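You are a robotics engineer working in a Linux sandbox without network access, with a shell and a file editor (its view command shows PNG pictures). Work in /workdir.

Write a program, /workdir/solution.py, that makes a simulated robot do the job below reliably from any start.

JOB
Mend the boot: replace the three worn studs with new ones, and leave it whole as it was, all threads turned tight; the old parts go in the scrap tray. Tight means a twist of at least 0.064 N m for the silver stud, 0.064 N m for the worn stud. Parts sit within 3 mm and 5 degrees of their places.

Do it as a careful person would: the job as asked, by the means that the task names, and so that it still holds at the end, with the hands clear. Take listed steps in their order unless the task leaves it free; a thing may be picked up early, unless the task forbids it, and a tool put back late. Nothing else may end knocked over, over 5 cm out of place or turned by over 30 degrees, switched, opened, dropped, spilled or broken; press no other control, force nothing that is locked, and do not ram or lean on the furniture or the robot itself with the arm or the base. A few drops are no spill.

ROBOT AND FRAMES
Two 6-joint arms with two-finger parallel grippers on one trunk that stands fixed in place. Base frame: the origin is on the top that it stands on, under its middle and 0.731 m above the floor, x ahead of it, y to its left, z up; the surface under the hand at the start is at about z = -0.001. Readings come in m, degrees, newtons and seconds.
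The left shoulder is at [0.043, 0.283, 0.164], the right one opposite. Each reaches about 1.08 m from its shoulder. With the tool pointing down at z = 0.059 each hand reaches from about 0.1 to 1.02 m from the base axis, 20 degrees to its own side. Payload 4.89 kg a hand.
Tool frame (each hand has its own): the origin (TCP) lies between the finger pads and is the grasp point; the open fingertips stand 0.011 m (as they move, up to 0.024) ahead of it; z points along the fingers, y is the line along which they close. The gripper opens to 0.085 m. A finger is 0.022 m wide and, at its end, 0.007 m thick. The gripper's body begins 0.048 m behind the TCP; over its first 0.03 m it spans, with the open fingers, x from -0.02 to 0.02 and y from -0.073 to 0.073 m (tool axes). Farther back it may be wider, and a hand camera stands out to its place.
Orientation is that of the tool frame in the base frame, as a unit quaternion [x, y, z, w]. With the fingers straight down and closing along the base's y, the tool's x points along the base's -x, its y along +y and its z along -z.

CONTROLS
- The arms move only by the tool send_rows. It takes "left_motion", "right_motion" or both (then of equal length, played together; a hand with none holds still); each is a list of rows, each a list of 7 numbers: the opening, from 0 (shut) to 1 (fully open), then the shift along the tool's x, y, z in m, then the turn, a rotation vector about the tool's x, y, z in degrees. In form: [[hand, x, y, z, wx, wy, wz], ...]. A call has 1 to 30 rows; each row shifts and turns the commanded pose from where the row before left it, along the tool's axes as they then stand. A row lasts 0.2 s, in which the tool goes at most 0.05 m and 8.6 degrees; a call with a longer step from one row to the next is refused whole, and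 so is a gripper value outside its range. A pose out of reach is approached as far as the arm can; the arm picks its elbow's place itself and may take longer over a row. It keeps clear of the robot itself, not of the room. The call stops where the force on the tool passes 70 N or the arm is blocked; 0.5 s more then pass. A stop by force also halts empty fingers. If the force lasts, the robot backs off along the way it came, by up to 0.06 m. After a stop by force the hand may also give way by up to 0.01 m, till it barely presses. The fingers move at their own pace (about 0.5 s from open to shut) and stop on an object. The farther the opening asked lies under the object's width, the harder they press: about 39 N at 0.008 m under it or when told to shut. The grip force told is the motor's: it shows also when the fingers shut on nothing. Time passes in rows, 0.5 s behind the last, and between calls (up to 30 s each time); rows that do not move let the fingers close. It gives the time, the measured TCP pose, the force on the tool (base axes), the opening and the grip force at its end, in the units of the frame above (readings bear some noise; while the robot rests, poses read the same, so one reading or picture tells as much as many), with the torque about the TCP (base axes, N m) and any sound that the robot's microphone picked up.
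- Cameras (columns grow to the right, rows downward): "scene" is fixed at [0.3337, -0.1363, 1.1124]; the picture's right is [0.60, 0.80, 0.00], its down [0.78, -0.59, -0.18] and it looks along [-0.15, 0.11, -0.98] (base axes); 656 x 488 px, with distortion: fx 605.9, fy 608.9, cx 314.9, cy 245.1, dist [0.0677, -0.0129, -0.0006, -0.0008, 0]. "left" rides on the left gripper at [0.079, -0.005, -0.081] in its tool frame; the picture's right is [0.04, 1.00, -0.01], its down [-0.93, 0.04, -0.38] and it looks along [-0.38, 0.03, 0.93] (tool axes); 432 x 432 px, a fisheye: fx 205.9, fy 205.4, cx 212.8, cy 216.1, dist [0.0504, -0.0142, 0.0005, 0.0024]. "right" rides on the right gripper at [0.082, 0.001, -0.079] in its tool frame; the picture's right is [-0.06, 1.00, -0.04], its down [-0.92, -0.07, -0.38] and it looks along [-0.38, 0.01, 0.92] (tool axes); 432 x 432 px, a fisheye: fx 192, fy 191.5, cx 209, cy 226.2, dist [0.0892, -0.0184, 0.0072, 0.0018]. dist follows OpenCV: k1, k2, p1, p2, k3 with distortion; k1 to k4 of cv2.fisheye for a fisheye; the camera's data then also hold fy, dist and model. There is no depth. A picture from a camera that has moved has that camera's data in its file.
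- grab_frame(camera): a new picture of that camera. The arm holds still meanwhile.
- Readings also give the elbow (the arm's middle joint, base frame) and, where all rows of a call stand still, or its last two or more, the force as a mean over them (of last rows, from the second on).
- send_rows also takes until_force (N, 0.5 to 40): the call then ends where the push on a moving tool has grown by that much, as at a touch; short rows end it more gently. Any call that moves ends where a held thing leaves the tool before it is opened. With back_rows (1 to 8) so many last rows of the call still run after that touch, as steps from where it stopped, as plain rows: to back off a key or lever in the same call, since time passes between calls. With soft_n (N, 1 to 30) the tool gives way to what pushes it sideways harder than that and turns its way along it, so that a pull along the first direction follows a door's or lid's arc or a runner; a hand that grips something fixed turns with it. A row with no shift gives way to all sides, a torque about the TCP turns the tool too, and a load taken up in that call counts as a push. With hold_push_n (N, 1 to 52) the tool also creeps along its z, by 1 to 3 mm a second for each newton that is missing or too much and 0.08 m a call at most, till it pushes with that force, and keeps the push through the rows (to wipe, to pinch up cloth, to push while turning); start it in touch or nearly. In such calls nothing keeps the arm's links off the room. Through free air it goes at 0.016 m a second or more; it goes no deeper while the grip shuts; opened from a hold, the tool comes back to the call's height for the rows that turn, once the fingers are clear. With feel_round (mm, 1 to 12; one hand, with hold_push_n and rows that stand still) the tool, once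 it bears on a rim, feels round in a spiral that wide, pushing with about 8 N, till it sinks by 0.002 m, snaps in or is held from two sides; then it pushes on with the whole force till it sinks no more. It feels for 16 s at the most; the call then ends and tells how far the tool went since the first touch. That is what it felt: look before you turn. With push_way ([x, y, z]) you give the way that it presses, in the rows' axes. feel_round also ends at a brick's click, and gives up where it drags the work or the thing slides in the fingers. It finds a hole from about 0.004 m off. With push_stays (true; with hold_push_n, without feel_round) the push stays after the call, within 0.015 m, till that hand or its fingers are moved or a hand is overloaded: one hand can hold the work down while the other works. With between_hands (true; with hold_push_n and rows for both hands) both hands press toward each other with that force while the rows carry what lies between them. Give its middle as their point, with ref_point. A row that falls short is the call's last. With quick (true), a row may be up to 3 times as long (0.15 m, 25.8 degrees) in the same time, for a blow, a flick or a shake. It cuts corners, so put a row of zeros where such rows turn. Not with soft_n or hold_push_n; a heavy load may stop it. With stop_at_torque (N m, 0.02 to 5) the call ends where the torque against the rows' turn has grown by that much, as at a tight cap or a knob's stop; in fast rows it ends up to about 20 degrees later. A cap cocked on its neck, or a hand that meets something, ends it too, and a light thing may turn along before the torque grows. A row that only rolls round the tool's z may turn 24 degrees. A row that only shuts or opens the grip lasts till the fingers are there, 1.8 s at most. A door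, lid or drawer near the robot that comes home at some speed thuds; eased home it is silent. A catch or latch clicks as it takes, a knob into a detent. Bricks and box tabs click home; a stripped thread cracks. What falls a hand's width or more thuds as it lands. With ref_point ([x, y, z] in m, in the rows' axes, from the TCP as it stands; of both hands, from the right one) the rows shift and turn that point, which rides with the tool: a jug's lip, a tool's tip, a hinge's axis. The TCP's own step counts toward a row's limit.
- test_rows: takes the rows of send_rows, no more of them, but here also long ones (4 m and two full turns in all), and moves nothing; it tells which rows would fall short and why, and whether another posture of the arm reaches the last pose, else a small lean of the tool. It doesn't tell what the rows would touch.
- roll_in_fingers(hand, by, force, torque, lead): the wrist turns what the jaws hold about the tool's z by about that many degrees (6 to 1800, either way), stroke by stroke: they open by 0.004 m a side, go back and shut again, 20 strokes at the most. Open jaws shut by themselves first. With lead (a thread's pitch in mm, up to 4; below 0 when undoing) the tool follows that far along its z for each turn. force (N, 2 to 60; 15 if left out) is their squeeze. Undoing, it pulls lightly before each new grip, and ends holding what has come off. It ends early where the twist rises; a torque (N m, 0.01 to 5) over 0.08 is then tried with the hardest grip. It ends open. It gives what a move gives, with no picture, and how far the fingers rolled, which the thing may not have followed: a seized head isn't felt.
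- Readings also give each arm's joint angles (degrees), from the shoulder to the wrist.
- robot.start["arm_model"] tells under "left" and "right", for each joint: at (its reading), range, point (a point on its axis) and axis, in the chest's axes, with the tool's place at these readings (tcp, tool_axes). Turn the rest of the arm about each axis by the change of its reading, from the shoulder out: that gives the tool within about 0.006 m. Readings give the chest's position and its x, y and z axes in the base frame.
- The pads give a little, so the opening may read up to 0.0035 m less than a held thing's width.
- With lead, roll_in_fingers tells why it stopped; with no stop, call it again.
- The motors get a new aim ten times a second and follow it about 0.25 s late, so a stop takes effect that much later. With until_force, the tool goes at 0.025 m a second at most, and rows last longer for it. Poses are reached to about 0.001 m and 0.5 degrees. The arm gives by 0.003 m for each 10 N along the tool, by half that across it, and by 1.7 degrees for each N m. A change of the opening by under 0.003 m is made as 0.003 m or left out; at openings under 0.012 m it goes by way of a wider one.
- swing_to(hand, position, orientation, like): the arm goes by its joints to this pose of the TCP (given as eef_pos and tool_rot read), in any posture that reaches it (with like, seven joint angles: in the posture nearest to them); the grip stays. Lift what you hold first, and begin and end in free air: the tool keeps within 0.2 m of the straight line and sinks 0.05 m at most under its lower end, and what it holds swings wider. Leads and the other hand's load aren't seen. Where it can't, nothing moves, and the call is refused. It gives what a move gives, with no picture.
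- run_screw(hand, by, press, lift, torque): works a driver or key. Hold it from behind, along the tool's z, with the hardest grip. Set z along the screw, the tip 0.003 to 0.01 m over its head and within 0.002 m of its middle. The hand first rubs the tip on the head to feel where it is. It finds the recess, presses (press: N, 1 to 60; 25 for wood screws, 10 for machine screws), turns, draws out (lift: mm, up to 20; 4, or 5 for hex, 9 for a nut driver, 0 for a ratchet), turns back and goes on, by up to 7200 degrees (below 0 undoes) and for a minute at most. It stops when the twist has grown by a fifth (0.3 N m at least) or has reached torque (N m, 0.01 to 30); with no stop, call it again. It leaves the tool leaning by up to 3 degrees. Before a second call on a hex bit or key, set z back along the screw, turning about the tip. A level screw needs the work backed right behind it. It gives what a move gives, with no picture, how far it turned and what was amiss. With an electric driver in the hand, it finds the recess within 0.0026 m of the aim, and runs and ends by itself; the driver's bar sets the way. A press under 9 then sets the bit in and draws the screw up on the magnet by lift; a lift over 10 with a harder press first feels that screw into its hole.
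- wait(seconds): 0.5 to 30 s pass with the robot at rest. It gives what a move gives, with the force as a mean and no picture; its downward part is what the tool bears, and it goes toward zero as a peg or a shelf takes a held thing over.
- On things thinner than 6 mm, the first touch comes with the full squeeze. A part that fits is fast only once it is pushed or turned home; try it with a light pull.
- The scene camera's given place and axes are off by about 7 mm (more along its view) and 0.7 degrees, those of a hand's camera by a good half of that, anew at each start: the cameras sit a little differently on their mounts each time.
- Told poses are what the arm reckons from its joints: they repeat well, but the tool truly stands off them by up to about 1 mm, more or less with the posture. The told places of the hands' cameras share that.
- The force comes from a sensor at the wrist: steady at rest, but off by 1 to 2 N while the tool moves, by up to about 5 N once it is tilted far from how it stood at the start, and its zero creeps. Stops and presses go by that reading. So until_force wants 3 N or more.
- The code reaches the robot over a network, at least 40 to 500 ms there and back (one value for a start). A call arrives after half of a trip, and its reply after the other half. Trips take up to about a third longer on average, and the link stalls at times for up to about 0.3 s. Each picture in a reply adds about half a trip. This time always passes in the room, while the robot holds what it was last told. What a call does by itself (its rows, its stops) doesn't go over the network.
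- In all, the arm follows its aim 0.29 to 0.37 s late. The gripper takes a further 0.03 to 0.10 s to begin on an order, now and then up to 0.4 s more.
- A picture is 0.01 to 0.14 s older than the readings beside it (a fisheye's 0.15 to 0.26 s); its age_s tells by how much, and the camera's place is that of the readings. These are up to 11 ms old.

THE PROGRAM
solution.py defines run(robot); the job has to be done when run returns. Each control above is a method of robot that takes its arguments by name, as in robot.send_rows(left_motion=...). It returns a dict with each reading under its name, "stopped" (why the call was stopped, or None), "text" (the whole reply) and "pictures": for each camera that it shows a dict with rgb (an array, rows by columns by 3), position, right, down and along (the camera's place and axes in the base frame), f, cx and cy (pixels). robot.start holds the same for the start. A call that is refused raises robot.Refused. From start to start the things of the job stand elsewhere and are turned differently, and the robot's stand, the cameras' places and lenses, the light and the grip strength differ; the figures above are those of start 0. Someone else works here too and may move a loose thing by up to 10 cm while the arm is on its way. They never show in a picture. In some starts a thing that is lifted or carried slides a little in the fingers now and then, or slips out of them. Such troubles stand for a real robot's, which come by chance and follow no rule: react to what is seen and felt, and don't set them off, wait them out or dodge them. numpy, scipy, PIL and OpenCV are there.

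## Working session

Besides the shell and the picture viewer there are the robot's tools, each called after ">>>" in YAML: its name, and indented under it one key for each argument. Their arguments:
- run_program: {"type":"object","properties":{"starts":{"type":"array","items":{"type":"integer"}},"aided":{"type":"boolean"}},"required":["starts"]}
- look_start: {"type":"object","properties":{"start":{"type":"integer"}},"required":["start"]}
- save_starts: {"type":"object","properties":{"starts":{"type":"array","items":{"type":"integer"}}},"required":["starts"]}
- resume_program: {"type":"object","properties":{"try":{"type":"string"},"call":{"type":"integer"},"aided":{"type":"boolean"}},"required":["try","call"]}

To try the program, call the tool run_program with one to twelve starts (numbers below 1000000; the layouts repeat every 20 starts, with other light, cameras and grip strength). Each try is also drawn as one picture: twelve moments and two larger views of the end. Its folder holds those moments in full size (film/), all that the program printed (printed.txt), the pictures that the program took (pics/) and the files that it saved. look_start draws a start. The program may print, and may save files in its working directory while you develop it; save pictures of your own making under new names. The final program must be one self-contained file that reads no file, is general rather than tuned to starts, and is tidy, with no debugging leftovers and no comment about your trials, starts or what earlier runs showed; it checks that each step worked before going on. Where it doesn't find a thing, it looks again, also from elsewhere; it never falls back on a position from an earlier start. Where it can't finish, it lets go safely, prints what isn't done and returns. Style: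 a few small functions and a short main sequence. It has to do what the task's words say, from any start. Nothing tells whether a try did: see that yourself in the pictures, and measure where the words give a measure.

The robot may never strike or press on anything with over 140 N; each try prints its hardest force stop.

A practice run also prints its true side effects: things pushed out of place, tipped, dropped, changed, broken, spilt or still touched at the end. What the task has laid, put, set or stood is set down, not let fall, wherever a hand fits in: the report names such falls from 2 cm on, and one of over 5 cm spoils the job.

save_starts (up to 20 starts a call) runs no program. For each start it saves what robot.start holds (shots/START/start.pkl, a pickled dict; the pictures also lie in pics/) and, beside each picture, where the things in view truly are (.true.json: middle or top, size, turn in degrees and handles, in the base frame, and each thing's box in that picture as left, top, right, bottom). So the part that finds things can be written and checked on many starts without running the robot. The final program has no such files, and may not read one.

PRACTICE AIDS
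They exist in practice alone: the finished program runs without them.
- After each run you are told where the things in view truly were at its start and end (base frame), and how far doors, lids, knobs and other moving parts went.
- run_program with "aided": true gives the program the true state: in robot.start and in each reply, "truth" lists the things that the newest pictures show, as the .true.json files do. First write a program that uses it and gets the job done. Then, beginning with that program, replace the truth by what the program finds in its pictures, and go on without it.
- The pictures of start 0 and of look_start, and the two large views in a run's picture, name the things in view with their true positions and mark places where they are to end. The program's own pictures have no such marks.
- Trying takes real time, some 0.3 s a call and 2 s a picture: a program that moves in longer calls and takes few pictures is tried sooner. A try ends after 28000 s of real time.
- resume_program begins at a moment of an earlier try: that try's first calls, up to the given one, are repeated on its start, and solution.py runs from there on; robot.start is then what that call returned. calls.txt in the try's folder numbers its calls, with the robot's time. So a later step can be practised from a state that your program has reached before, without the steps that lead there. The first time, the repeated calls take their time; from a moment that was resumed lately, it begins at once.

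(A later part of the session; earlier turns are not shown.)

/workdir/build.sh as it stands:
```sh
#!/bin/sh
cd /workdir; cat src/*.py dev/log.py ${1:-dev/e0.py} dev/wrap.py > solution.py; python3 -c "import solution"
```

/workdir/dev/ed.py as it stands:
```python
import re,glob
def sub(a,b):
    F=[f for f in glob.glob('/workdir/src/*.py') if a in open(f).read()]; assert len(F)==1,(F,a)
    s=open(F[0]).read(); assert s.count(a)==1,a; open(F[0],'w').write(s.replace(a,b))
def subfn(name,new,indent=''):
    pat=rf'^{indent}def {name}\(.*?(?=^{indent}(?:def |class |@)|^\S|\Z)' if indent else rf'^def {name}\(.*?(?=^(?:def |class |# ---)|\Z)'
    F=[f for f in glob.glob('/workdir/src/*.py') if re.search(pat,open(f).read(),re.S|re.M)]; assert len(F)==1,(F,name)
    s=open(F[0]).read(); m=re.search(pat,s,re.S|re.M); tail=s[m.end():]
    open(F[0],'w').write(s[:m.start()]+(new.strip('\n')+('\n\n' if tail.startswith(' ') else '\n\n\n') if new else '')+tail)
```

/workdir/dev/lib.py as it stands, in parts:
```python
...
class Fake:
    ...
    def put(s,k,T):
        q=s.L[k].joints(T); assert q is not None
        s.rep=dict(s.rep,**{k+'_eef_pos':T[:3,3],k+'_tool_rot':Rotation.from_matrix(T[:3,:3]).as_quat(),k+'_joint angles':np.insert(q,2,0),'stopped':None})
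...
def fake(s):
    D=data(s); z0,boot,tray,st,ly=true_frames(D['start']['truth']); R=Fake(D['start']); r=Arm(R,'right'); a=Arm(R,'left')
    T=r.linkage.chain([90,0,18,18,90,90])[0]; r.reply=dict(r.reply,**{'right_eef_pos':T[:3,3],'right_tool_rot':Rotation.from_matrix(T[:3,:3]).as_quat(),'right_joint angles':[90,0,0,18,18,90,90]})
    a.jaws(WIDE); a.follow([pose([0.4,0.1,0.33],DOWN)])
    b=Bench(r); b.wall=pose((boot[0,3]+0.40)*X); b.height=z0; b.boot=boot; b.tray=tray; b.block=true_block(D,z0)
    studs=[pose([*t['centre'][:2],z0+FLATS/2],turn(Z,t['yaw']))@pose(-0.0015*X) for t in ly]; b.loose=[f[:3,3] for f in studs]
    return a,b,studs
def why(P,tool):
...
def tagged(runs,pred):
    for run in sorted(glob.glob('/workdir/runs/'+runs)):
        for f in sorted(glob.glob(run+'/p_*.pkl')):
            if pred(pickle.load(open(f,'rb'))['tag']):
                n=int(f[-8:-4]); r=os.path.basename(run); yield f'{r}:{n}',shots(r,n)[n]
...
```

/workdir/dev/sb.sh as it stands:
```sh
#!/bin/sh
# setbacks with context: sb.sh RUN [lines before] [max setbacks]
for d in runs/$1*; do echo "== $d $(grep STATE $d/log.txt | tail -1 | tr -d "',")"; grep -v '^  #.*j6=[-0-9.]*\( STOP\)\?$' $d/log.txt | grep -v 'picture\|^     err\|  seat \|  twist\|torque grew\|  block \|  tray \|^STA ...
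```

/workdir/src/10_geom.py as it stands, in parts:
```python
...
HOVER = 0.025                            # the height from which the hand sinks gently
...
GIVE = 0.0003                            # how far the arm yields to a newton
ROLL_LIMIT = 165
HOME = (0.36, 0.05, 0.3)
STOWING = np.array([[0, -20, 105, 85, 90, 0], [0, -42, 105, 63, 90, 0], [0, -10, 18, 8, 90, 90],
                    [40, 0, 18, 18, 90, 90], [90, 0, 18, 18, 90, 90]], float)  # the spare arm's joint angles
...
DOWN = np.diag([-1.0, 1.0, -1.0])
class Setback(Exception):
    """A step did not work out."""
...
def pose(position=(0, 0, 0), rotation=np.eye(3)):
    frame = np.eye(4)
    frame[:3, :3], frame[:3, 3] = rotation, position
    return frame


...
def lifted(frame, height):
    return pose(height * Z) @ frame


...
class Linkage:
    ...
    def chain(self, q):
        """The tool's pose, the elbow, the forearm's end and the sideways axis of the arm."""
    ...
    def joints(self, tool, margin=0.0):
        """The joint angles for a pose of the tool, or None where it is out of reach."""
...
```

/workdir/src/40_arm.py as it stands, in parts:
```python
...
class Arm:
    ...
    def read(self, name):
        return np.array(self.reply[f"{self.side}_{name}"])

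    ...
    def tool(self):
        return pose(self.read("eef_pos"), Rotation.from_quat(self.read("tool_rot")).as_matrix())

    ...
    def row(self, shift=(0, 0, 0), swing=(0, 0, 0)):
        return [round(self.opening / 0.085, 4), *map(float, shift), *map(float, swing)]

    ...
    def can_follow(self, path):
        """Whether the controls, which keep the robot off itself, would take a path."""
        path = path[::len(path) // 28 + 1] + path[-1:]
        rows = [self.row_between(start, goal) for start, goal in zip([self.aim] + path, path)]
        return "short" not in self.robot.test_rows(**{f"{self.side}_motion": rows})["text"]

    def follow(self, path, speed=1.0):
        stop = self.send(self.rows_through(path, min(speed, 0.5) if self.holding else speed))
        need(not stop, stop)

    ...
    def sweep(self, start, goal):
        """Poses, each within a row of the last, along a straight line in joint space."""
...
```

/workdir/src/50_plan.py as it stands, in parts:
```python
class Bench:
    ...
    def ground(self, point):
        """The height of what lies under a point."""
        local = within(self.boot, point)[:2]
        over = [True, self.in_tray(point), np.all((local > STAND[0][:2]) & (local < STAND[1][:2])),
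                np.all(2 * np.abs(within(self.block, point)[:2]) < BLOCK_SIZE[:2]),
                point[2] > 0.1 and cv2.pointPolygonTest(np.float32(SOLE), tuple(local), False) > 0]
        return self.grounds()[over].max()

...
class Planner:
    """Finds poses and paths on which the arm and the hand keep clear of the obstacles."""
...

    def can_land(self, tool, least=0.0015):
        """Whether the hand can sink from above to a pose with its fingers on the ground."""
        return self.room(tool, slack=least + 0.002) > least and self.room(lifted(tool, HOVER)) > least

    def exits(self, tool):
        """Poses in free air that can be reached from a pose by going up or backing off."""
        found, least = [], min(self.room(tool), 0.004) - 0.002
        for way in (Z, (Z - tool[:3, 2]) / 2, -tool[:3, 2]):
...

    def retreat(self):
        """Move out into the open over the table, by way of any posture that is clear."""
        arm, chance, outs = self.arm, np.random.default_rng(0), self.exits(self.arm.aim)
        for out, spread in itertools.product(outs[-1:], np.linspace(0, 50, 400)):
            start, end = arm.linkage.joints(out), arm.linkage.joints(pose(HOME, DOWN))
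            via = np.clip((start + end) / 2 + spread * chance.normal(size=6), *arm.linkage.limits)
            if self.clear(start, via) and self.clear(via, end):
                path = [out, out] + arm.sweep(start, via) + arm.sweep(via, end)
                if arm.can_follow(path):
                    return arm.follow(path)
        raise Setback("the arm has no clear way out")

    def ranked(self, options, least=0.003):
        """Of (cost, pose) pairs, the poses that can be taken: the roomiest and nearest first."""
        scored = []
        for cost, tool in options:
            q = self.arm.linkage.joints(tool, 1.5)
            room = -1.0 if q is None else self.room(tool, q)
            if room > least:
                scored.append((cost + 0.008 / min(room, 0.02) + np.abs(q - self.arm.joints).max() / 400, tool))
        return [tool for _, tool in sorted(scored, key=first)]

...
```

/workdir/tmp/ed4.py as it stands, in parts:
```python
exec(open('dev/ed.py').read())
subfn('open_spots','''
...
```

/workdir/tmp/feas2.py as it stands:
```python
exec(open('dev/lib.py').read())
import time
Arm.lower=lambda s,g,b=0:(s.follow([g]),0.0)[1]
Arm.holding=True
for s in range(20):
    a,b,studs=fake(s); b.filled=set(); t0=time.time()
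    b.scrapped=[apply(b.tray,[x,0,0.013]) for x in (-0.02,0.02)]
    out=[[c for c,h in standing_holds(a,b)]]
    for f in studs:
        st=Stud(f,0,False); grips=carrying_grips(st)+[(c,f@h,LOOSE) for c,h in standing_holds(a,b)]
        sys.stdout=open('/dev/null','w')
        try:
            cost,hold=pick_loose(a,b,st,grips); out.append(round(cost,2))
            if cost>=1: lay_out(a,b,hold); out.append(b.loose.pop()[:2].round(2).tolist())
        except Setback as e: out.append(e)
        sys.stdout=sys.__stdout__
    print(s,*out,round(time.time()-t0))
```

```bash
cd /workdir && sh dev/sb.sh 034 3 4; tail -12 runs/034_start16/log.txt | cut -c1-200; grep -h -A1 '  hole' runs/034*/log.txt | grep hole | tr '\n' ';'; grep -h '  hop' runs/034*/log.txt | tr '\n' ';'; grep -c leant runs/034*/log.txt | tr '\n' ' '
```

```text
== runs/034_start1 STATE [tight tight tight tight tight tight] set() 0
== runs/034_start12 STATE [tight tight tight tight tight tight] set() 0
  pick 25.0 yaw -180 cost 0.1 touch -0.0
  width 0.0176
  #378 t=747.8/642 l30  p=[0.1327, -0.2236, 0.0889] F=[-0.9, -0.2, 0.6] Tz=-0.07 w=0.0125 gf=0.0 j6=94.1 STOP >> stopped in row 18 (left hand): the held thing left the tool; the commanded pose is now the measured one
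Setback: stopped in row 18 (left hand): the held thing left the tool; the commanded pose is now the measured one
== runs/034_start16 STATE [tight fitted fitted tight worn fitted] {0} 0
  width 0.0177
  hole [-0.0002  0.0004  0.    ] 1.46 tilt 60.0 0.0177
  hop 0 [ 0.8  0.4 -0.4]
Setback: the arm has no clear way out
Setback: the arm has no clear way out
Setback: the arm has no clear way out
Setback: the arm has no clear way out
== runs/034_start3 STATE [tight tight tight tight tight tight] set() 0
== runs/034_start4 STATE [tight tight tight tight tight tight] set() 0
== runs/034_start6 STATE [tight tight tight tight tight tight] set() 0
== runs/034_start7 STATE [tight tight tight tight tight tight] set() 0
  pull -5.4 0.0001
  pull 0.6 0.0034
  #285 t=518.7/458 l3  p=[0.2957, 0.0615, 0.1987] F=[0.5, 0.5, -0.3] Tz=-0.03 w=0.0087 gf=0.0 j6=164.9 STOP >> stopped in row 3 (left hand): the held thing left the tool; the commanded pose is now the measured one
Setback: stopped in row 3 (left hand): the held thing left the tool; the commanded pose is now the measured one
== runs/034_start8 STATE [tight tight tight tight tight tight] set() 0
  examine [ 0.1826 -0.2971  0.0057] 34 0 0.78 0.03
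  pick 0.0 yaw -150 cost 2.5 touch -0.0005
  width 0.0125
Setback: the stud was missed
Setback: out of reach
Setback: the arm has no clear way out
  #459 t=812.8/685 l1  p=[0.2691, -0.3785, 0.3056] F=[-2.61, -1.69, -0.34] Tz=-0.16 w=0.0304 gf=0.2 j6=49.0
  #460 t=813.9/686 l1  p=[0.2691, -0.3785, 0.3056] F=[-2.62, -1.68, -0.33] Tz=-0.17 w=0.0304 gf=0.0 j6=49.0
  #461 t=815.1/686 l3  p=[0.2685, -0.3777, 0.3134] F=[-2.6, -1.3, -0.3] Tz=-0.12 w=0.0304 gf=0.0 j6=49.6 >> left hand out of reach, approached as far as the arm can: row 2 (row 2: joint 3 at its end (
Setback: out of reach
Setback: the arm has no clear way out
  #462 t=816.5/687 l1  p=[0.2685, -0.3777, 0.3133] F=[-2.56, -1.32, -0.24] Tz=-0.13 w=0.0304 gf=0.0 j6=49.6
  #463 t=817.5/688 l1  p=[0.2685, -0.3777, 0.3133] F=[-2.56, -1.35, -0.21] Tz=-0.12 w=0.0304 gf=0.0 j6=49.6
  #464 t=818.8/688 l3  p=[0.2679, -0.3763, 0.3208] F=[-2.4, -1.8, 0.1] Tz=-0.2 w=0.0304 gf=0.0 j6=49.3 >> left hand out of reach, approached as far as the arm can: row 2 (row 2: joint 3 at its end (1 
Setback: out of reach
Not done. The seats are: tight, fitted, fitted, tight, worn, fitted. Worn studs in the tray: 2
  hole [0.0006 0.0004 0.    ] 1.76 tilt 60.0 0.0176;  hole [ 0.0004 -0.0001 -0.    ] 1.92 tilt 60.0 0.0176;  hole [-0.002   0.0015 -0.    ] 2.2 tilt 70.0 0.0176;  hole [ 0.0005  0.0009 -0.    ] 1.94 tilt 70.0 0.0176;  hole [-0.0001 -0.0001  0.    ] 1.16 tilt 60.0 0.0177;  hole [-0.0002  0.0004  0.    ] 1.46 tilt 60.0 0.0177;  hole [0.0002 0.0003 0.    ] 1.8 tilt 70.0 0.0176;  hole [0.0001 0.0007 0.    ] 1.44 tilt 70.0 0.0176;  hole [ 0.0001  0.0003 -0.    ] 1.16 tilt 60.0 0.0177;  hole [ 0.0002 -0.0001 -0.    ] 1.37 tilt 60.0 0.0177;  hole [ 0.0005  0.0006 -0.    ] 1.71 tilt 65.0 0.0175;  hole [0.0004 0.0009 0.    ] 1.3 tilt 65.0 0.0175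;  hole [-0.0009  0.0001 -0.    ] 1.55 tilt 65.0 0.0177;  hole [ 0.0017 -0.003  -0.    ] 1.27 tilt 70.0 0.0177;  hole [ 0.      0.0001 -0.    ] 1.54 tilt 65.0 0.0177;  hole [-0.0007  0.0002  0.    ] 1.86 tilt 60.0 0.0177;  hop 0 [0.2 0.2 1.7];  hop 1 [ 0.9 -0.1  2.3];  hop 2 [-1.   0.8  2.2];  hop 3 [ 0.2 -0.6  0. ];  hop 0 [-0.9 -1.   0.1];  hop 0 [-1.1 -0.6 -0. ];  hop 0 [ 0.3  0.2 -0.1];  hop 0 [ 0.1 -0.3 -0.2];  hop 0 [ 0.8  0.4 -0.4];  hop 0 [-1.1  0.7 -0.3];  hop 0 [ 0.2 -0.1 -0.4];  hop 0 [0.  0.3 0.2];  hop 0 [-0.   0.6  0.2];  hop 0 [0.3 0.5 3. ];  hop 1 [-0.6  0.8  2.6];  hop 2 [ 0.4 -1.   0.1];  hop 0 [-1.   0.   0.2];  hop 0 [ 0.4 -0.5 -0.4];  hop 0 [0.2 0.8 1.7];  hop 1 [ 0.4 -0.3 -0.3];  hop 0 [ 0.1 -0.2 -0.5];  hop 0 [ 0.  -0.4 -0.3];runs/034_start1/log.txt:0 runs/034_start12/log.txt:0 runs/034_start16/log.txt:0 runs/034_start3/log.txt:0 runs/034_start4/log.txt:0 runs/034_start6/log.txt:0 runs/034_start7/log.txt:0 runs/034_start8/log.txt:0 
```

```bash
cd /workdir && grep -B12 -A6 -m1 'no clear way' runs/034_start16/log.txt | cut -c1-170; cat > tmp/t8.py <<'E'
exec(open('dev/lib.py').read())
name,p=list(tagged('034_start16',lambda t:t.startswith('stand_in')))[-1]
a,b,studs=fake(16); b.loose=[]; b.filled={0}
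T=lifted(p.tool,-0.005); P=Planner(a,b,0.03)
print(a.linkage.joints(T), why(P,T),T)
for way in (Z, (Z - T[:3, 2]) / 2, -T[:3, 2]):
    print([why(P,pose(way*0.01*i)@T) for i in range(0,20,3)])
print([e[:3,3] for e in P.exits(T)])
E
python3 tmp/t8.py
```

```text
  #394 t=724.4/629 l3  p=[0.1187, -0.1862, 0.048] F=[2.4, 0.5, -0.1] Tz=0.08 w=0.0177 gf=19.9 j6=115.2
  #396 t=731.3/634 l30  p=[0.1931, -0.3391, 0.1049] F=[-1.1, 0.1, 0.5] Tz=-0.04 w=0.0177 gf=19.9 j6=66.4
  #397 t=734.2/637 l11  p=[0.2824, -0.3981, 0.0611] F=[-2.62, -1.51, 0.59] Tz=-0.16 w=0.0177 gf=19.5 j6=44.3
  #398 t=735.2/638 l1  p=[0.2778, -0.3986, 0.066] F=[-2.0, -1.6, -0.2] Tz=-0.22 w=0.0177 gf=20.1 j6=44.3
  #400 picture stand_in_block/clear_away
  hole [-0.0002  0.0004  0.    ] 1.46 tilt 60.0 0.0177
  #401 t=739.8/642 l16 {'until_force': 3.5} p=[0.2822, -0.3986, 0.0361] F=[-2.4, -1.4, 1.2] Tz=-0.13 w=0.0177 gf=19.7 j6=43.9 STOP
  hop 0 [ 0.8  0.4 -0.4]
  #402 t=740.9/643 l1  p=[0.2822, -0.3986, 0.036] F=[-2.47, -1.29, 0.67] Tz=-0.13 w=0.0244 gf=0.0 j6=44.0
  #403 t=741.8/643 l1  p=[0.2822, -0.3986, 0.036] F=[-2.49, -1.22, 0.53] Tz=-0.12 w=0.0244 gf=0.1 j6=44.0
  #404 t=743.1/644 l3  p=[0.2825, -0.3988, 0.0611] F=[-2.2, -1.4, -0.6] Tz=-0.18 w=0.0244 gf=0.1 j6=44.0
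STATE ['tight', 'fitted', 'fitted', 'tight', 'worn', 'fitted'] {0} 0
Setback: the arm has no clear way out
  #405 t=744.6/645 l1  p=[0.2825, -0.3988, 0.061] F=[-2.06, -1.48, -0.49] Tz=-0.2 w=0.0304 gf=0.0 j6=44.0
  #406 t=745.5/646 l1  p=[0.2825, -0.3988, 0.061] F=[-2.09, -1.48, -0.5] Tz=-0.2 w=0.0304 gf=0.0 j6=44.0
  #407 t=746.8/647 l3  p=[0.2829, -0.398, 0.086] F=[-1.8, -1.6, -0.1] Tz=-0.22 w=0.0304 gf=0.1 j6=44.0
Setback: the arm has no clear way out
Setback: the arm has no clear way out
  #408 t=748.1/648 l1  p=[0.2829, -0.398, 0.086] F=[-1.87, -1.75, -0.07] Tz=-0.24 w=0.0304 gf=0.0 j6=43.9
[52.8738 75.5301 18.3283 55.1891 39.6675 44.2281] 25mm hand[-0.01 -0.02  0.02] vs [0.075 0.025 0.009] [[-0.4902 -0.172  -0.8545  0.2778]
 [-0.0902  0.9851 -0.1466 -0.3985]
 [ 0.8669  0.0052 -0.4984  0.0607]
 [ 0.      0.      0.      1.    ]]
['25mm hand[-0.01 -0.02  0.02] vs [0.075 0.025 0.009]', 'ik', 'ik', 'ik', 'ik', 'ik', 'ik']
['25mm hand[-0.01 -0.02  0.02] vs [0.075 0.025 0.009]', 'ik', 'ik', 'ik', 'ik', 'ik', 'ik']
['25mm hand[-0.01 -0.02  0.02] vs [0.075 0.025 0.009]', 'ik', 'ik', 'ik', 'ik', 'ik', 'ik']
[array([ 0.2778, -0.3985,  0.0607]), array([ 0.2778, -0.3985,  0.0607]), array([ 0.2778, -0.3985,  0.0607])]
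```

```bash
cd /workdir && cat > tmp/ed5.py <<'E'
exec(open('dev/ed.py').read())
sub('ROLL_LIMIT = 165\n','ROLL_LIMIT = 165\nRESERVE = np.array([2, 2, 12, 1.5, 2, 2])  # how far from its limits each joint stays in a pose to work from\n')
sub("q = self.arm.linkage.joints(tool, 1.5)","q = self.arm.linkage.joints(tool, RESERVE)")
subfn('can_land','''
    def can_land(self, tool, least=0.0015):
        """Whether the hand can sink from above to a pose with its fingers on the ground."""
        over = lifted(tool, HOVER)
        q = self.arm.linkage.joints(over, RESERVE)
        return q is not None and self.room(tool, slack=least + 0.002) > least and self.room(over, q) > least
''','    ')
subfn('clear','''
    def clear(self, start, end, at_first=0.014):
        """Whether the straight line between two sets of joint angles runs through free air, or soon gets there."""
        count = int(np.abs((end - start) * [1, 1, 1, 0.5, 0.5, 0.2]).max()) + 2
        return all(self.room(self.arm.linkage.chain(q)[0], q) > min(0.014, at_first + 0.002 * i)
                   for i, q in enumerate(np.linspace(start, end, count)))
''','    ')
subfn('retreat','''
    def retreat(self):
        """Move out into the open over the table, by way of any posture that is clear."""
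        arm, chance, out = self.arm, np.random.default_rng(0), self.exits(self.arm.aim)[-1:]
        start, end = arm.linkage.joints(out[0]) if out else arm.joints, arm.linkage.joints(pose(HOME, DOWN))
        room = self.room(arm.linkage.chain(start)[0], start)
        for spread in np.linspace(0, 50, 400):
            via = np.clip((start + end) / 2 + spread * chance.normal(size=6), *arm.linkage.limits)
            if self.clear(start, via, room - 0.001) and self.clear(via, end):
                path = 2 * out + arm.sweep(start, via) + arm.sweep(via, end)
                if arm.can_follow(path):
                    return arm.follow(path)
        raise Setback("the arm has no clear way out")
''','    ')
E
python3 tmp/ed5.py; python3 tmp/feas2.py | tr '\n' ';'; cat >> tmp/t8.py <<'E'
a.robot.put('left',T); a.reply=a.robot.rep; a.aim=T
Planner.exits=lambda s,t:[]
P.retreat(); print(a.tool[:3,3])
E
python3 tmp/t8.py | tail -1; ./build.sh
```

```text
0 [0, 0.1, 0.2, 0.8] 1.0 [0.16, -0.18] 0 1;1 [0.2, 0.8] 1.0 [0.16, -0.18] 2.5 [0.43, -0.3] 1;2 [0, 0.1, 0.2, 0.8] 0 0 1;3 [0, 0.1, 0.2, 0.8] 2.88 [0.37, -0.09] 0 1;4 [0.2, 0.8] 1.0 [0.13, -0.15] 1.36 [0.43, -0.15] 2;5 [0.1, 0.2, 0.8] 1.0 [0.28, -0.3] 0.1 1;6 [0.1, 0.2, 0.8] 3.62 [0.1, -0.09] 1.36 [0.28, -0.33] 1;7 [0.1, 0.2, 0.8] 1.81 [0.16, -0.18] 1.0 [0.16, -0.21] 2;8 [0.2, 0.8] 2.5 [0.37, -0.09] 1.81 [0.4, -0.3] 1;9 [0.1, 0.2, 0.8] 1.0 [0.1, -0.18] 0.1 1;10 [0.2, 0.8] 0.2 1.38 [0.34, -0.15] 1;11 [0.1, 0.2, 0.8] 2.86 [0.13, -0.18] 0.1 1;12 [0.1, 0.2, 0.8] 1.36 [0.28, -0.3] 2.86 [0.1, -0.18] 1;13 [0.1, 0.2, 0.8] 1.0 [0.13, -0.12] 1.0 [0.1, -0.18] 2;14 [0.1, 0.2, 0.8] 0.1 2.5 [0.13, -0.15] 1;15 [0, 0.1, 0.2, 0.8] 1.0 [0.28, -0.33] 0 1;16 [0.2, 0.8] 1.75 [0.46, -0.12] 1.0 [0.13, -0.18] 1;17 [0.2, 0.8] 1.0 [0.1, -0.18] 0.2 1;18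 [0, 0.1, 0.2, 0.8] 0 2.5 [0.1, -0.15] 1;19 [0.1, 0.2, 0.8] 0.1 1.0 [0.19, -0.18] 1;[0.36 0.05 0.3 ]
```

>>> run_program:
  starts: [16,20,21,23,25,29,30,31,33,34,38,39]
  aided: true

```text
start 16: the program ran to its end; ended at 1310 s after 789 calls; force stops 0; side effects: none; picture: runs/035_start16/film.png
truly, at the start (base frame, m): silver stud middle [0.401, -0.128, 0.004], turned -113.0 degrees; silver stud middle [0.321, 0.016, 0.15], turned -94.0 degrees; silver stud middle [0.263, -0.106, 0.15], turned -94.0 degrees; silver stud middle [0.252, -0.354, 0.021], turned 27.0 degrees; silver stud middle [0.174, -0.117, 0.004], turned 180.0 degrees; silver stud middle [0.308, -0.169, 0.15], turned -94.0 degrees; worn stud middle [0.28, 0.019, 0.15], turned -94.0 degrees; worn stud middle [0.321, -0.11, 0.15], turned -94.0 degrees; worn stud middle [0.262, -0.166, 0.15], turned -94.0 degrees; scrap tray top [0.386, -0.299, 0.001], turned -97.0 degrees; rugby boot middle [0.294, -0.08, 0.07], turned -94.0 degrees
truly, at the end (base frame, m): silver stud middle [0.322, -0.111, 0.15], turned 79.0 degrees; silver stud middle [0.322, 0.016, 0.15], turned -94.0 degrees; silver stud middle [0.264, -0.107, 0.15], turned -94.0 degrees; silver stud middle [0.281, 0.018, 0.15], turned 88.0 degrees; silver stud middle [0.263, -0.167, 0.15], turned -159.0 degrees; silver stud middle [0.309, -0.17, 0.15], turned -94.0 degrees; worn stud middle [0.387, -0.281, 0.013], turned 90.0 degrees; worn stud middle [0.382, -0.319, 0.013], turned 120.0 degrees; worn stud middle [0.381, -0.34, 0.013], turned 120.0 degrees; scrap tray top [0.386, -0.299, 0.001], turned -97.0 degrees; rugby boot middle [0.295, -0.081, 0.07], turned -94.0 degrees

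start 20: the program ran to its end; ended at 1157 s after 633 calls; force stops 0; side effects: none; picture: runs/035_start20/film.png
truly, at the start (base frame, m): silver stud middle [0.16, -0.243, 0.006], turned -74.0 degrees; silver stud middle [0.302, 0.173, 0.152], turned -87.0 degrees; silver stud middle [0.258, 0.045, 0.152], turned -87.0 degrees; silver stud middle [0.248, -0.186, 0.023], turned -38.0 degrees; silver stud middle [0.154, -0.125, 0.006], turned -16.0 degrees; silver stud middle [0.31, -0.013, 0.152], turned -87.0 degrees; worn stud middle [0.261, 0.171, 0.152], turned -87.0 degrees; worn stud middle [0.316, 0.047, 0.152], turned -87.0 degrees; worn stud middle [0.264, -0.015, 0.152], turned -87.0 degrees; scrap tray top [0.386, -0.136, 0.003], turned -119.0 degrees; scrap tray middle [0.386, -0.136, 0.01], turned -119.0 degrees; rugby boot middle [0.286, 0.074, 0.072], turned -87.0 degrees
truly, at the end (base frame, m): silver stud middle [0.315, 0.047, 0.152], turned 43.0 degrees; silver stud middle [0.301, 0.173, 0.152], turned -87.0 degrees; silver stud middle [0.257, 0.045, 0.152], turned -87.0 degrees; silver stud middle [0.26, 0.171, 0.152], turned -25.0 degrees; silver stud middle [0.263, -0.015, 0.152], turned 37.0 degrees; silver stud middle [0.309, -0.013, 0.152], turned -87.0 degrees; worn stud middle [0.393, -0.119, 0.015], turned 89.0 degrees; worn stud middle [0.376, -0.154, 0.015], turned 90.0 degrees; worn stud middle [0.406, -0.101, 0.015], turned 90.0 degrees; scrap tray top [0.386, -0.137, 0.003], turned -119.0 degrees; rugby boot middle [0.285, 0.074, 0.072], turned -87.0 degrees; scrap tray middle [0.386, -0.137, 0.01], turned -119.0 degrees; stud block middle [0.248, -0.186, 0.008], turned -102.0 degrees

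start 21: the program ran to its end; ended at 1998 s after 897 calls; force stops 0; side effects: none; picture: runs/035_start21/film.png
truly, at the start (base frame, m): silver stud middle [0.133, -0.222, -0.001], turned 175.0 degrees; silver stud middle [0.284, 0.101, 0.145], turned -91.0 degrees; silver stud middle [0.232, -0.024, 0.145], turned -91.0 degrees; silver stud middle [0.213, -0.246, 0.016], turned 114.0 degrees; silver stud middle [0.176, -0.339, -0.001], turned -174.0 degrees; silver stud middle [0.279, -0.085, 0.145], turned -91.0 degrees; worn stud middle [0.243, 0.102, 0.145], turned -91.0 degrees; worn stud middle [0.29, -0.025, 0.145], turned -91.0 degrees; worn stud middle [0.234, -0.084, 0.145], turned -91.0 degrees; scrap tray top [0.321, -0.255, -0.004], turned -88.0 degrees; rugby boot middle [0.261, 0.003, 0.065], turned -91.0 degrees
truly, at the end (base frame, m): silver stud middle [0.233, -0.084, 0.145], turned 20.0 degrees; silver stud middle [0.284, 0.101, 0.145], turned -91.0 degrees; silver stud middle [0.231, -0.024, 0.145], turned -91.0 degrees; silver stud middle [0.243, 0.102, 0.145], turned 160.0 degrees; silver stud middle [0.289, -0.026, 0.145], turned 89.0 degrees; silver stud middle [0.279, -0.085, 0.145], turned -91.0 degrees; worn stud middle [0.319, -0.236, 0.008], turned 89.0 degrees; worn stud middle [0.319, -0.276, 0.008], turned 119.0 degrees; worn stud middle [0.319, -0.216, 0.008], turned 119.0 degrees; scrap tray top [0.321, -0.255, -0.004], turned -88.0 degrees; rugby boot middle [0.261, 0.003, 0.065], turned -91.0 degrees; scrap tray middle [0.321, -0.255, 0.003], turned -88.0 degrees; stud block middle [0.213, -0.248, 0.001], turned -103.0 degrees

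start 23: the program ran to its end; ended at 1344 s after 671 calls; force stops 0; side effects: none; picture: runs/035_start23/film.png
truly, at the start (base frame, m): silver stud middle [0.095, -0.067, 0.004], turned 41.0 degrees; silver stud middle [0.272, 0.125, 0.149], turned -97.0 degrees; silver stud middle [0.208, 0.006, 0.149], turned -97.0 degrees; silver stud middle [0.186, -0.256, 0.02], turned 23.0 degrees; silver stud middle [0.139, -0.206, 0.004], turned -168.0 degrees; silver stud middle [0.249, -0.059, 0.149], turned -97.0 degrees; worn stud middle [0.231, 0.13, 0.149], turned -97.0 degrees; worn stud middle [0.265, -0.001, 0.149], turned -97.0 degrees; worn stud middle [0.204, -0.054, 0.149], turned -97.0 degrees; scrap tray top [0.345, -0.199, 0.0], turned -91.0 degrees; rugby boot middle [0.24, 0.031, 0.07], turned -97.0 degrees
truly, at the end (base frame, m): silver stud middle [0.264, -0.001, 0.149], turned 89.0 degrees; silver stud middle [0.272, 0.126, 0.149], turned -97.0 degrees; silver stud middle [0.207, 0.007, 0.149], turned -97.0 degrees; silver stud middle [0.231, 0.131, 0.149], turned 99.0 degrees; silver stud middle [0.202, -0.053, 0.149], turned 79.0 degrees; silver stud middle [0.248, -0.059, 0.149], turned -97.0 degrees; worn stud middle [0.344, -0.179, 0.012], turned 120.0 degrees; worn stud middle [0.344, -0.221, 0.012], turned 120.0 degrees; worn stud middle [0.343, -0.202, 0.012], turned 119.0 degrees; scrap tray top [0.345, -0.199, 0.0], turned -91.0 degrees; rugby boot middle [0.239, 0.031, 0.07], turned -97.0 degrees; scrap tray middle [0.345, -0.199, 0.007], turned -91.0 degrees

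start 25: the program ran to its end; ended at 1441 s after 707 calls; force stops 0; side effects: none; picture: runs/035_start25/film.png
truly, at the start (base frame, m): silver stud middle [0.18, -0.328, 0.002], turned -105.0 degrees; silver stud middle [0.297, 0.167, 0.148], turned -95.0 degrees; silver stud middle [0.237, 0.046, 0.148], turned -95.0 degrees; silver stud middle [0.223, -0.176, 0.018], turned 60.0 degrees; silver stud middle [0.164, -0.291, 0.002], turned -49.0 degrees; silver stud middle [0.281, -0.018, 0.148], turned -95.0 degrees; worn stud middle [0.257, 0.171, 0.148], turned -95.0 degrees; worn stud middle [0.295, 0.041, 0.148], turned -95.0 degrees; worn stud middle [0.235, -0.014, 0.148], turned -95.0 degrees; scrap tray top [0.34, -0.178, -0.002], turned -89.0 degrees; rugby boot middle [0.269, 0.072, 0.068], turned -95.0 degrees
truly, at the end (base frame, m): silver stud middle [0.296, 0.04, 0.148], turned 80.0 degrees; silver stud middle [0.298, 0.166, 0.148], turned -95.0 degrees; silver stud middle [0.238, 0.045, 0.148], turned -95.0 degrees; silver stud middle [0.257, 0.17, 0.148], turned 110.0 degrees; silver stud middle [0.236, -0.015, 0.148], turned 20.0 degrees; silver stud middle [0.282, -0.019, 0.148], turned -95.0 degrees; worn stud middle [0.339, -0.161, 0.01], turned 120.0 degrees; worn stud middle [0.339, -0.199, 0.01], turned 120.0 degrees; worn stud middle [0.338, -0.14, 0.01], turned 119.0 degrees; scrap tray top [0.34, -0.178, -0.002], turned -89.0 degrees; rugby boot middle [0.269, 0.07, 0.068], turned -95.0 degrees; scrap tray middle [0.34, -0.178, 0.005], turned -89.0 degrees; stud block middle [0.222, -0.176, 0.003], turned -98.0 degrees

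start 29: the program ran to its end; ended at 1512 s after 778 calls; force stops 0; side effects: none; picture: runs/035_start29/film.png
truly, at the start (base frame, m): silver stud middle [0.229, -0.339, 0.007], turned 83.0 degrees; silver stud middle [0.35, 0.138, 0.153], turned -93.0 degrees; silver stud middle [0.293, 0.015, 0.153], turned -93.0 degrees; silver stud middle [0.261, -0.217, 0.023], turned -85.0 degrees; silver stud middle [0.183, -0.177, 0.007], turned -147.0 degrees; silver stud middle [0.339, -0.048, 0.153], turned -93.0 degrees; worn stud middle [0.309, 0.14, 0.153], turned -93.0 degrees; worn stud middle [0.351, 0.012, 0.153], turned -93.0 degrees; worn stud middle [0.293, -0.045, 0.153], turned -93.0 degrees; scrap tray top [0.364, -0.271, 0.003], turned -98.0 degrees; rugby boot middle [0.324, 0.042, 0.073], turned -93.0 degrees; scrap tray middle [0.364, -0.271, 0.01], turned -98.0 degrees
truly, at the end (base frame, m): silver stud middle [0.291, -0.045, 0.153], turned -150.0 degrees; silver stud middle [0.349, 0.137, 0.153], turned -94.0 degrees; silver stud middle [0.292, 0.015, 0.153], turned -94.0 degrees; silver stud middle [0.349, 0.011, 0.153], turned 24.0 degrees; silver stud middle [0.336, -0.048, 0.153], turned -94.0 degrees; worn stud middle [0.365, -0.252, 0.015], turned 120.0 degrees; worn stud middle [0.36, -0.29, 0.015], turned 119.0 degrees; worn stud middle [0.358, -0.312, 0.015], turned 120.0 degrees; scrap tray top [0.365, -0.272, 0.003], turned -98.0 degrees; rugby boot middle [0.322, 0.041, 0.073], turned -94.0 degrees; stud block middle [0.262, -0.22, 0.008], turned -101.0 degrees; scrap tray middle [0.365, -0.272, 0.01], turned -98.0 degrees

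start 30: the program ran to its end; ended at 1148 s after 570 calls; force stops 0; side effects: none; picture: runs/035_start30/film.png
truly, at the start (base frame, m): silver stud middle [0.085, -0.153, 0.005], turned -149.0 degrees; silver stud middle [0.203, 0.116, 0.151], turned -86.0 degrees; silver stud middle [0.163, -0.013, 0.151], turned -86.0 degrees; silver stud middle [0.141, -0.26, 0.021], turned 48.0 degrees; silver stud middle [0.084, -0.113, 0.005], turned 71.0 degrees; silver stud middle [0.216, -0.069, 0.151], turned -86.0 degrees; worn stud middle [0.162, 0.113, 0.151], turned -86.0 degrees; worn stud middle [0.221, -0.009, 0.151], turned -86.0 degrees; worn stud middle [0.17, -0.073, 0.151], turned -86.0 degrees; scrap tray top [0.272, -0.252, 0.001], turned -85.0 degrees
truly, at the end (base frame, m): silver stud middle [0.17, -0.073, 0.151], turned -169.0 degrees; silver stud middle [0.202, 0.116, 0.151], turned -86.0 degrees; silver stud middle [0.162, -0.013, 0.151], turned -86.0 degrees; silver stud middle [0.161, 0.113, 0.151], turned 135.0 degrees; silver stud middle [0.22, -0.009, 0.151], turned 80.0 degrees; silver stud middle [0.216, -0.07, 0.151], turned -86.0 degrees; worn stud middle [0.269, -0.233, 0.013], turned 119.0 degrees; worn stud middle [0.272, -0.273, 0.013], turned 119.0 degrees; worn stud middle [0.268, -0.213, 0.013], turned 119.0 degrees; scrap tray top [0.272, -0.252, 0.001], turned -85.0 degrees; rugby boot middle [0.189, 0.017, 0.071], turned -86.0 degrees; scrap tray middle [0.272, -0.252, 0.008], turned -85.0 degrees

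start 31: the program ran to its end; ended at 1161 s after 634 calls; force stops 0; side effects: none; picture: runs/035_start31/film.png
truly, at the start (base frame, m): silver stud middle [0.181, -0.111, 0.001], turned 33.0 degrees; silver stud middle [0.299, 0.175, 0.147], turned -99.0 degrees; silver stud middle [0.23, 0.059, 0.147], turned -99.0 degrees; silver stud middle [0.217, -0.151, 0.017], turned -38.0 degrees; silver stud middle [0.136, -0.231, 0.001], turned -40.0 degrees; silver stud middle [0.269, -0.008, 0.147], turned -99.0 degrees; worn stud middle [0.259, 0.182, 0.147], turned -99.0 degrees; worn stud middle [0.287, 0.05, 0.147], turned -99.0 degrees; worn stud middle [0.223, -0.001, 0.147], turned -99.0 degrees; scrap tray top [0.312, -0.221, -0.003], turned -94.0 degrees; rugby boot middle [0.263, 0.082, 0.067], turned -99.0 degrees
truly, at the end (base frame, m): silver stud middle [0.225, -0.001, 0.147], turned -160.0 degrees; silver stud middle [0.299, 0.175, 0.147], turned -99.0 degrees; silver stud middle [0.231, 0.059, 0.147], turned -99.0 degrees; silver stud middle [0.259, 0.182, 0.147], turned 50.0 degrees; silver stud middle [0.288, 0.05, 0.147], turned -150.0 degrees; silver stud middle [0.27, -0.008, 0.147], turned -99.0 degrees; worn stud middle [0.313, -0.203, 0.009], turned 120.0 degrees; worn stud middle [0.31, -0.242, 0.009], turned 120.0 degrees; worn stud middle [0.31, -0.223, 0.009], turned 119.0 degrees; scrap tray top [0.312, -0.222, -0.003], turned -94.0 degrees; rugby boot middle [0.264, 0.082, 0.067], turned -99.0 degrees; stud block middle [0.218, -0.153, 0.002], turned -99.0 degrees; scrap tray middle [0.312, -0.222, 0.004], turned -94.0 degrees

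start 33: the program ran to its end; ended at 1928 s after 1708 calls; force stops 0; side effects: none; picture: runs/035_start33/film.png
truly, at the start (base frame, m): silver stud middle [0.157, 0.048, 0.002], turned -126.0 degrees; silver stud middle [0.33, 0.146, 0.147], turned -96.0 degrees; silver stud middle [0.268, 0.025, 0.147], turned -96.0 degrees; silver stud middle [0.207, -0.185, 0.018], turned -161.0 degrees; silver stud middle [0.123, -0.226, 0.002], turned 65.0 degrees; silver stud middle [0.311, -0.039, 0.147], turned -96.0 degrees; worn stud middle [0.289, 0.15, 0.147], turned -96.0 degrees; worn stud middle [0.326, 0.019, 0.147], turned -96.0 degrees; worn stud middle [0.265, -0.035, 0.147], turned -96.0 degrees; scrap tray top [0.314, -0.206, -0.002], turned -109.0 degrees; rugby boot middle [0.3, 0.05, 0.068], turned -96.0 degrees
truly, at the end (base frame, m): silver stud middle [-0.06, -0.044, 0.002], turned -104.0 degrees; silver stud middle [0.329, 0.146, 0.147], turned -95.0 degrees; silver stud middle [0.268, 0.025, 0.147], turned -95.0 degrees; silver stud middle [0.288, 0.15, 0.147], turned -70.0 degrees; silver stud middle [0.123, -0.226, 0.002], turned 65.0 degrees; worn stud middle [0.321, -0.188, 0.01], turned 120.0 degrees; worn stud middle [0.325, 0.02, 0.147], turned -95.0 degrees; worn stud middle [0.265, -0.035, 0.147], turned -95.0 degrees; scrap tray top [0.314, -0.206, -0.002], turned -109.0 degrees; rugby boot middle [0.299, 0.05, 0.068], turned -95.0 degrees; scrap tray middle [0.314, -0.206, 0.005], turned -109.0 degrees; stud block middle [0.207, -0.185, 0.003], turned -98.0 degrees

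start 34: the program ran to its end; ended at 2238 s after 1206 calls; force stops 0; side effects: none; picture: runs/035_start34/film.png
truly, at the start (base frame, m): silver stud middle [0.38, 0.001, -0.002], turned -61.0 degrees; silver stud middle [0.269, 0.229, 0.143], turned -81.0 degrees; silver stud middle [0.24, 0.096, 0.143], turned -81.0 degrees; silver stud middle [0.218, -0.186, 0.014], turned 173.0 degrees; silver stud middle [0.132, 0.046, -0.002], turned 42.0 degrees; silver stud middle [0.297, 0.045, 0.143], turned -81.0 degrees; worn stud middle [0.229, 0.222, 0.143], turned -81.0 degrees; worn stud middle [0.297, 0.105, 0.143], turned -81.0 degrees; worn stud middle [0.252, 0.038, 0.143], turned -81.0 degrees; scrap tray top [0.341, -0.16, -0.006], turned -116.0 degrees; rugby boot middle [0.264, 0.129, 0.064], turned -81.0 degrees; scrap tray middle [0.341, -0.16, 0.001], turned -116.0 degrees
truly, at the end (base frame, m): silver stud middle [0.38, 0.001, -0.002], turned -61.0 degrees; silver stud middle [0.24, 0.096, 0.143], turned -81.0 degrees; silver stud middle [0.218, -0.186, 0.014], turned 173.0 degrees; silver stud middle [0.132, 0.046, -0.002], turned 42.0 degrees; silver stud middle [0.297, 0.045, 0.143], turned -81.0 degrees; worn stud middle [0.229, 0.222, 0.143], turned -81.0 degrees; worn stud middle [0.297, 0.105, 0.143], turned -81.0 degrees; worn stud middle [0.252, 0.038, 0.143], turned -81.0 degrees; scrap tray top [0.341, -0.16, -0.006], turned -116.0 degrees; rugby boot middle [0.264, 0.129, 0.064], turned -81.0 degrees; scrap tray middle [0.341, -0.16, 0.001], turned -116.0 degrees; stud block middle [0.218, -0.186, -0.001], turned -78.0 degrees

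start 38: the program ran to its end; ended at 1240 s after 735 calls; force stops 0; side effects: none; picture: runs/035_start38/film.png
truly, at the start (base frame, m): silver stud middle [0.204, -0.312, 0.0], turned 155.0 degrees; silver stud middle [0.308, 0.192, 0.145], turned -98.0 degrees; silver stud middle [0.241, 0.074, 0.145], turned -98.0 degrees; silver stud middle [0.186, -0.158, 0.016], turned -171.0 degrees; silver stud middle [0.133, 0.029, 0.0], turned 178.0 degrees; silver stud middle [0.281, 0.008, 0.145], turned -98.0 degrees; worn stud middle [0.268, 0.198, 0.145], turned -98.0 degrees; worn stud middle [0.299, 0.066, 0.145], turned -98.0 degrees; worn stud middle [0.236, 0.014, 0.145], turned -98.0 degrees; scrap tray top [0.326, -0.139, -0.004], turned -103.0 degrees; rugby boot middle [0.274, 0.098, 0.066], turned -98.0 degrees; scrap tray middle [0.326, -0.139, 0.003], turned -103.0 degrees
truly, at the end (base frame, m): silver stud middle [0.236, 0.015, 0.145], turned -90.0 degrees; silver stud middle [0.242, 0.075, 0.145], turned -98.0 degrees; silver stud middle [0.269, 0.198, 0.145], turned -131.0 degrees; silver stud middle [0.299, 0.066, 0.145], turned 40.0 degrees; silver stud middle [0.281, 0.008, 0.145], turned -98.0 degrees; worn stud middle [0.329, -0.12, 0.008], turned 90.0 degrees; worn stud middle [0.322, -0.159, 0.008], turned 90.0 degrees; worn stud middle [0.336, -0.1, 0.008], turned 90.0 degrees; scrap tray top [0.327, -0.139, -0.004], turned -103.0 degrees; rugby boot middle [0.275, 0.098, 0.066], turned -98.0 degrees; scrap tray middle [0.327, -0.139, 0.003], turned -103.0 degrees; stud block middle [0.186, -0.158, 0.001], turned -61.0 degrees

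start 39: the program ran to its end; ended at 2621 s after 1766 calls; force stops 0; side effects: none; picture: runs/035_start39/film.png
truly, at the start (base frame, m): silver stud middle [0.247, -0.3, 0.004], turned -16.0 degrees; silver stud middle [0.291, 0.173, 0.149], turned -87.0 degrees; silver stud middle [0.248, 0.044, 0.149], turned -87.0 degrees; silver stud middle [0.268, -0.191, 0.02], turned -34.0 degrees; silver stud middle [0.144, -0.201, 0.004], turned 144.0 degrees; silver stud middle [0.301, -0.013, 0.149], turned -87.0 degrees; worn stud middle [0.25, 0.17, 0.149], turned -87.0 degrees; worn stud middle [0.306, 0.047, 0.149], turned -87.0 degrees; worn stud middle [0.255, -0.016, 0.149], turned -87.0 degrees; scrap tray top [0.369, -0.156, 0.0], turned -64.0 degrees; rugby boot middle [0.276, 0.074, 0.07], turned -87.0 degrees; scrap tray middle [0.369, -0.156, 0.007], turned -64.0 degrees; stud block middle [0.268, -0.191, 0.005], turned -76.0 degrees
truly, at the end (base frame, m): silver stud middle [0.305, 0.047, 0.149], turned 34.0 degrees; silver stud middle [0.29, 0.173, 0.149], turned -87.0 degrees; silver stud middle [0.247, 0.044, 0.149], turned -87.0 degrees; silver stud middle [0.249, 0.17, 0.149], turned 50.0 degrees; silver stud middle [0.579, -0.016, 0.004], turned -90.0 degrees; silver stud middle [0.299, -0.013, 0.149], turned -87.0 degrees; worn stud middle [0.36, -0.14, 0.012], turned 90.0 degrees; worn stud middle [0.377, -0.175, 0.012], turned 149.0 degrees; worn stud middle [0.253, -0.016, 0.149], turned -87.0 degrees; scrap tray top [0.369, -0.156, 0.0], turned -64.0 degrees; rugby boot middle [0.274, 0.074, 0.07], turned -87.0 degrees; scrap tray middle [0.369, -0.156, 0.007], turned -64.0 degrees; stud block middle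 [0.268, -0.191, 0.005], turned -76.0 degrees
```

```bash
cd /workdir && cat > dev/sum.sh <<'E'
#!/bin/sh
for d in runs/$1*; do echo "== ${d#runs/}: $(tail -1 $d/log.txt | cut -c1-60) | $(grep 'Setback' $d/log.txt | sed 's/Setback: //; s/stopped in row.*: //; s/; the commanded.*//' | cut -c1-50 | uniq -c | tr -s ' ' | tr '\n' ';') $(grep -c 'leant' $d/log.txt)"; done
E
sh dev/sum.sh 035; F='  seat \|  twist\|torque grew\|  block \|inspect_seat\|  pull\|pushed\|turned\|view_box'; for s in 33 39; do echo == $s; grep -v '^  #.*j6=[-0-9.]*\( STOP\)\?$' runs/035_start$s/log.txt | grep -v "$F" | grep -v picture | sed -n '/STATE/,$p' | cut -c1-190 | grep -B5 -m3 Setback; done; echo; grep -m12 '^cal\|Setback' runs/035_start34/log.txt
```

```text
== 035_start16: The boot is mended. |  1 the stud did not find the hole in the block; 2 a seat of the boot was not seen; 0
== 035_start20: The boot is mended. |  1 a stud is no longer where it lay; 0
== 035_start21: The boot is mended. |  5 the boot, the stud block or the tray was not found; 0
== 035_start23: The boot is mended. |  1 the held thing left the tool; 0
== 035_start25: The boot is mended. |  1 the stud did not find the hole in the block; 0
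== 035_start29: The boot is mended. |  1 the stud did not find the hole in the block; 1 the hole in the block was not seen; 0
== 035_start30: The boot is mended. |  0
== 035_start31: The boot is mended. |  1 the stud was missed; 0
== 035_start33: Not done. The seats are: tight, fitted, fitted, worn, worn,  |  1 the held thing left the tool; 19 a stud lies where the fingers do not fit; 0
== 035_start34: Not done. The seats are: unseen, unseen, unseen, unseen, uns |  20 the boot, the stud block or the tray was not found; 0
== 035_start38: The boot is mended. |  1 the stud was missed; 1 the held thing left the tool; 0
== 035_start39: Not done. The seats are: tight, fitted, fitted, tight, worn, |  2 no hole of the block can be reached; 1 the stud was missed; 17 no hole of the block can be reached; 0
== 33
STATE ['tight', 'fitted', 'fitted', 'worn', 'worn', 'fitted'] set() 2
  examine [ 0.1308 -0.1197  0.0013] -120 0 0.7 0.0
  pick 25.0 yaw -180 cost 0.1 touch -0.0001
  width 0.0177
  #236 t=413.9/368 l30  p=[0.1287, -0.1379, 0.0822] F=[-0.9, 1.6, 0.2] Tz=-0.06 w=0.012 gf=0.1 j6=115.1 STOP >> stopped in row 12 (left hand): the held thing left the tool; the commanded pos
Setback: stopped in row 12 (left hand): the held thing left the tool; the commanded pose is now the measured one
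--
STATE ['tight', 'fitted', 'fitted', 'worn', 'worn', 'fitted'] set() 2
  examine [-0.0608 -0.0419  0.0013] -106 21 0.66 0.28
  examine [-0.0611 -0.0421  0.0013] -104 21 0.59 0.28
  examine [-0.0608 -0.0419  0.0013] -107 21 0.65 0.28
  examine [-0.0606 -0.0419  0.0013] -109 21 0.66 0.28
Setback: a stud lies where the fingers do not fit
--
STATE ['tight', 'fitted', 'fitted', 'worn', 'worn', 'fitted'] set() 2
  examine [-0.0601 -0.0421  0.0013] -107 21 0.57 0.28
  examine [-0.0609 -0.0418  0.0013] -106 21 0.69 0.28
  examine [-0.0609 -0.0418  0.0013] -106 21 0.62 0.28
  examine [-0.0601 -0.0418  0.0013] -111 21 0.63 0.28
Setback: a stud lies where the fingers do not fit
== 39
  tight -0.08
STATE ['tight', 'fitted', 'fitted', 'worn', 'worn', 'fitted'] set() 2
  examine [ 0.2453 -0.299   0.0039] -17 0 0.83 0.04
  pick 20.0 yaw -180 cost 0 touch 0.0003
  width 0.0175
Setback: no hole of the block can be reached
--
  width 0.0173
STATE ['tight', 'fitted', 'fitted', 'worn', 'worn', 'fitted'] set() 2
  examine [0.46   0.0897 0.0039] -120 0 0.66 0.0
  pick 20.0 yaw -180 cost 0 touch 0.0002
  width 0.0175
Setback: no hole of the block can be reached
--
  examine [0.3888 0.0191 0.0039] -134 0 0.69 0.02
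STATE ['tight', 'fitted', 'fitted', 'worn', 'worn', 'fitted'] set() 2
  examine [0.389  0.0186 0.0039] -134 0 0.61 0.01
  pick 0.0 yaw 0 cost 1.0 touch 0.0002
  width 0.0124
Setback: the stud was missed

Setback: the boot, the stud block or the tray was not found
Setback: the boot, the stud block or the tray was not found
Setback: the boot, the stud block or the tray was not found
Setback: the boot, the stud block or the tray was not found
Setback: the boot, the stud block or the tray was not found
Setback: the boot, the stud block or the tray was not found
Setback: the boot, the stud block or the tray was not found
Setback: the boot, the stud block or the tray was not found
Setback: the boot, the stud block or the tray was not found
Setback: the boot, the stud block or the tray was not found
Setback: the boot, the stud block or the tray was not found
Setback: the boot, the stud block or the tray was not found
```

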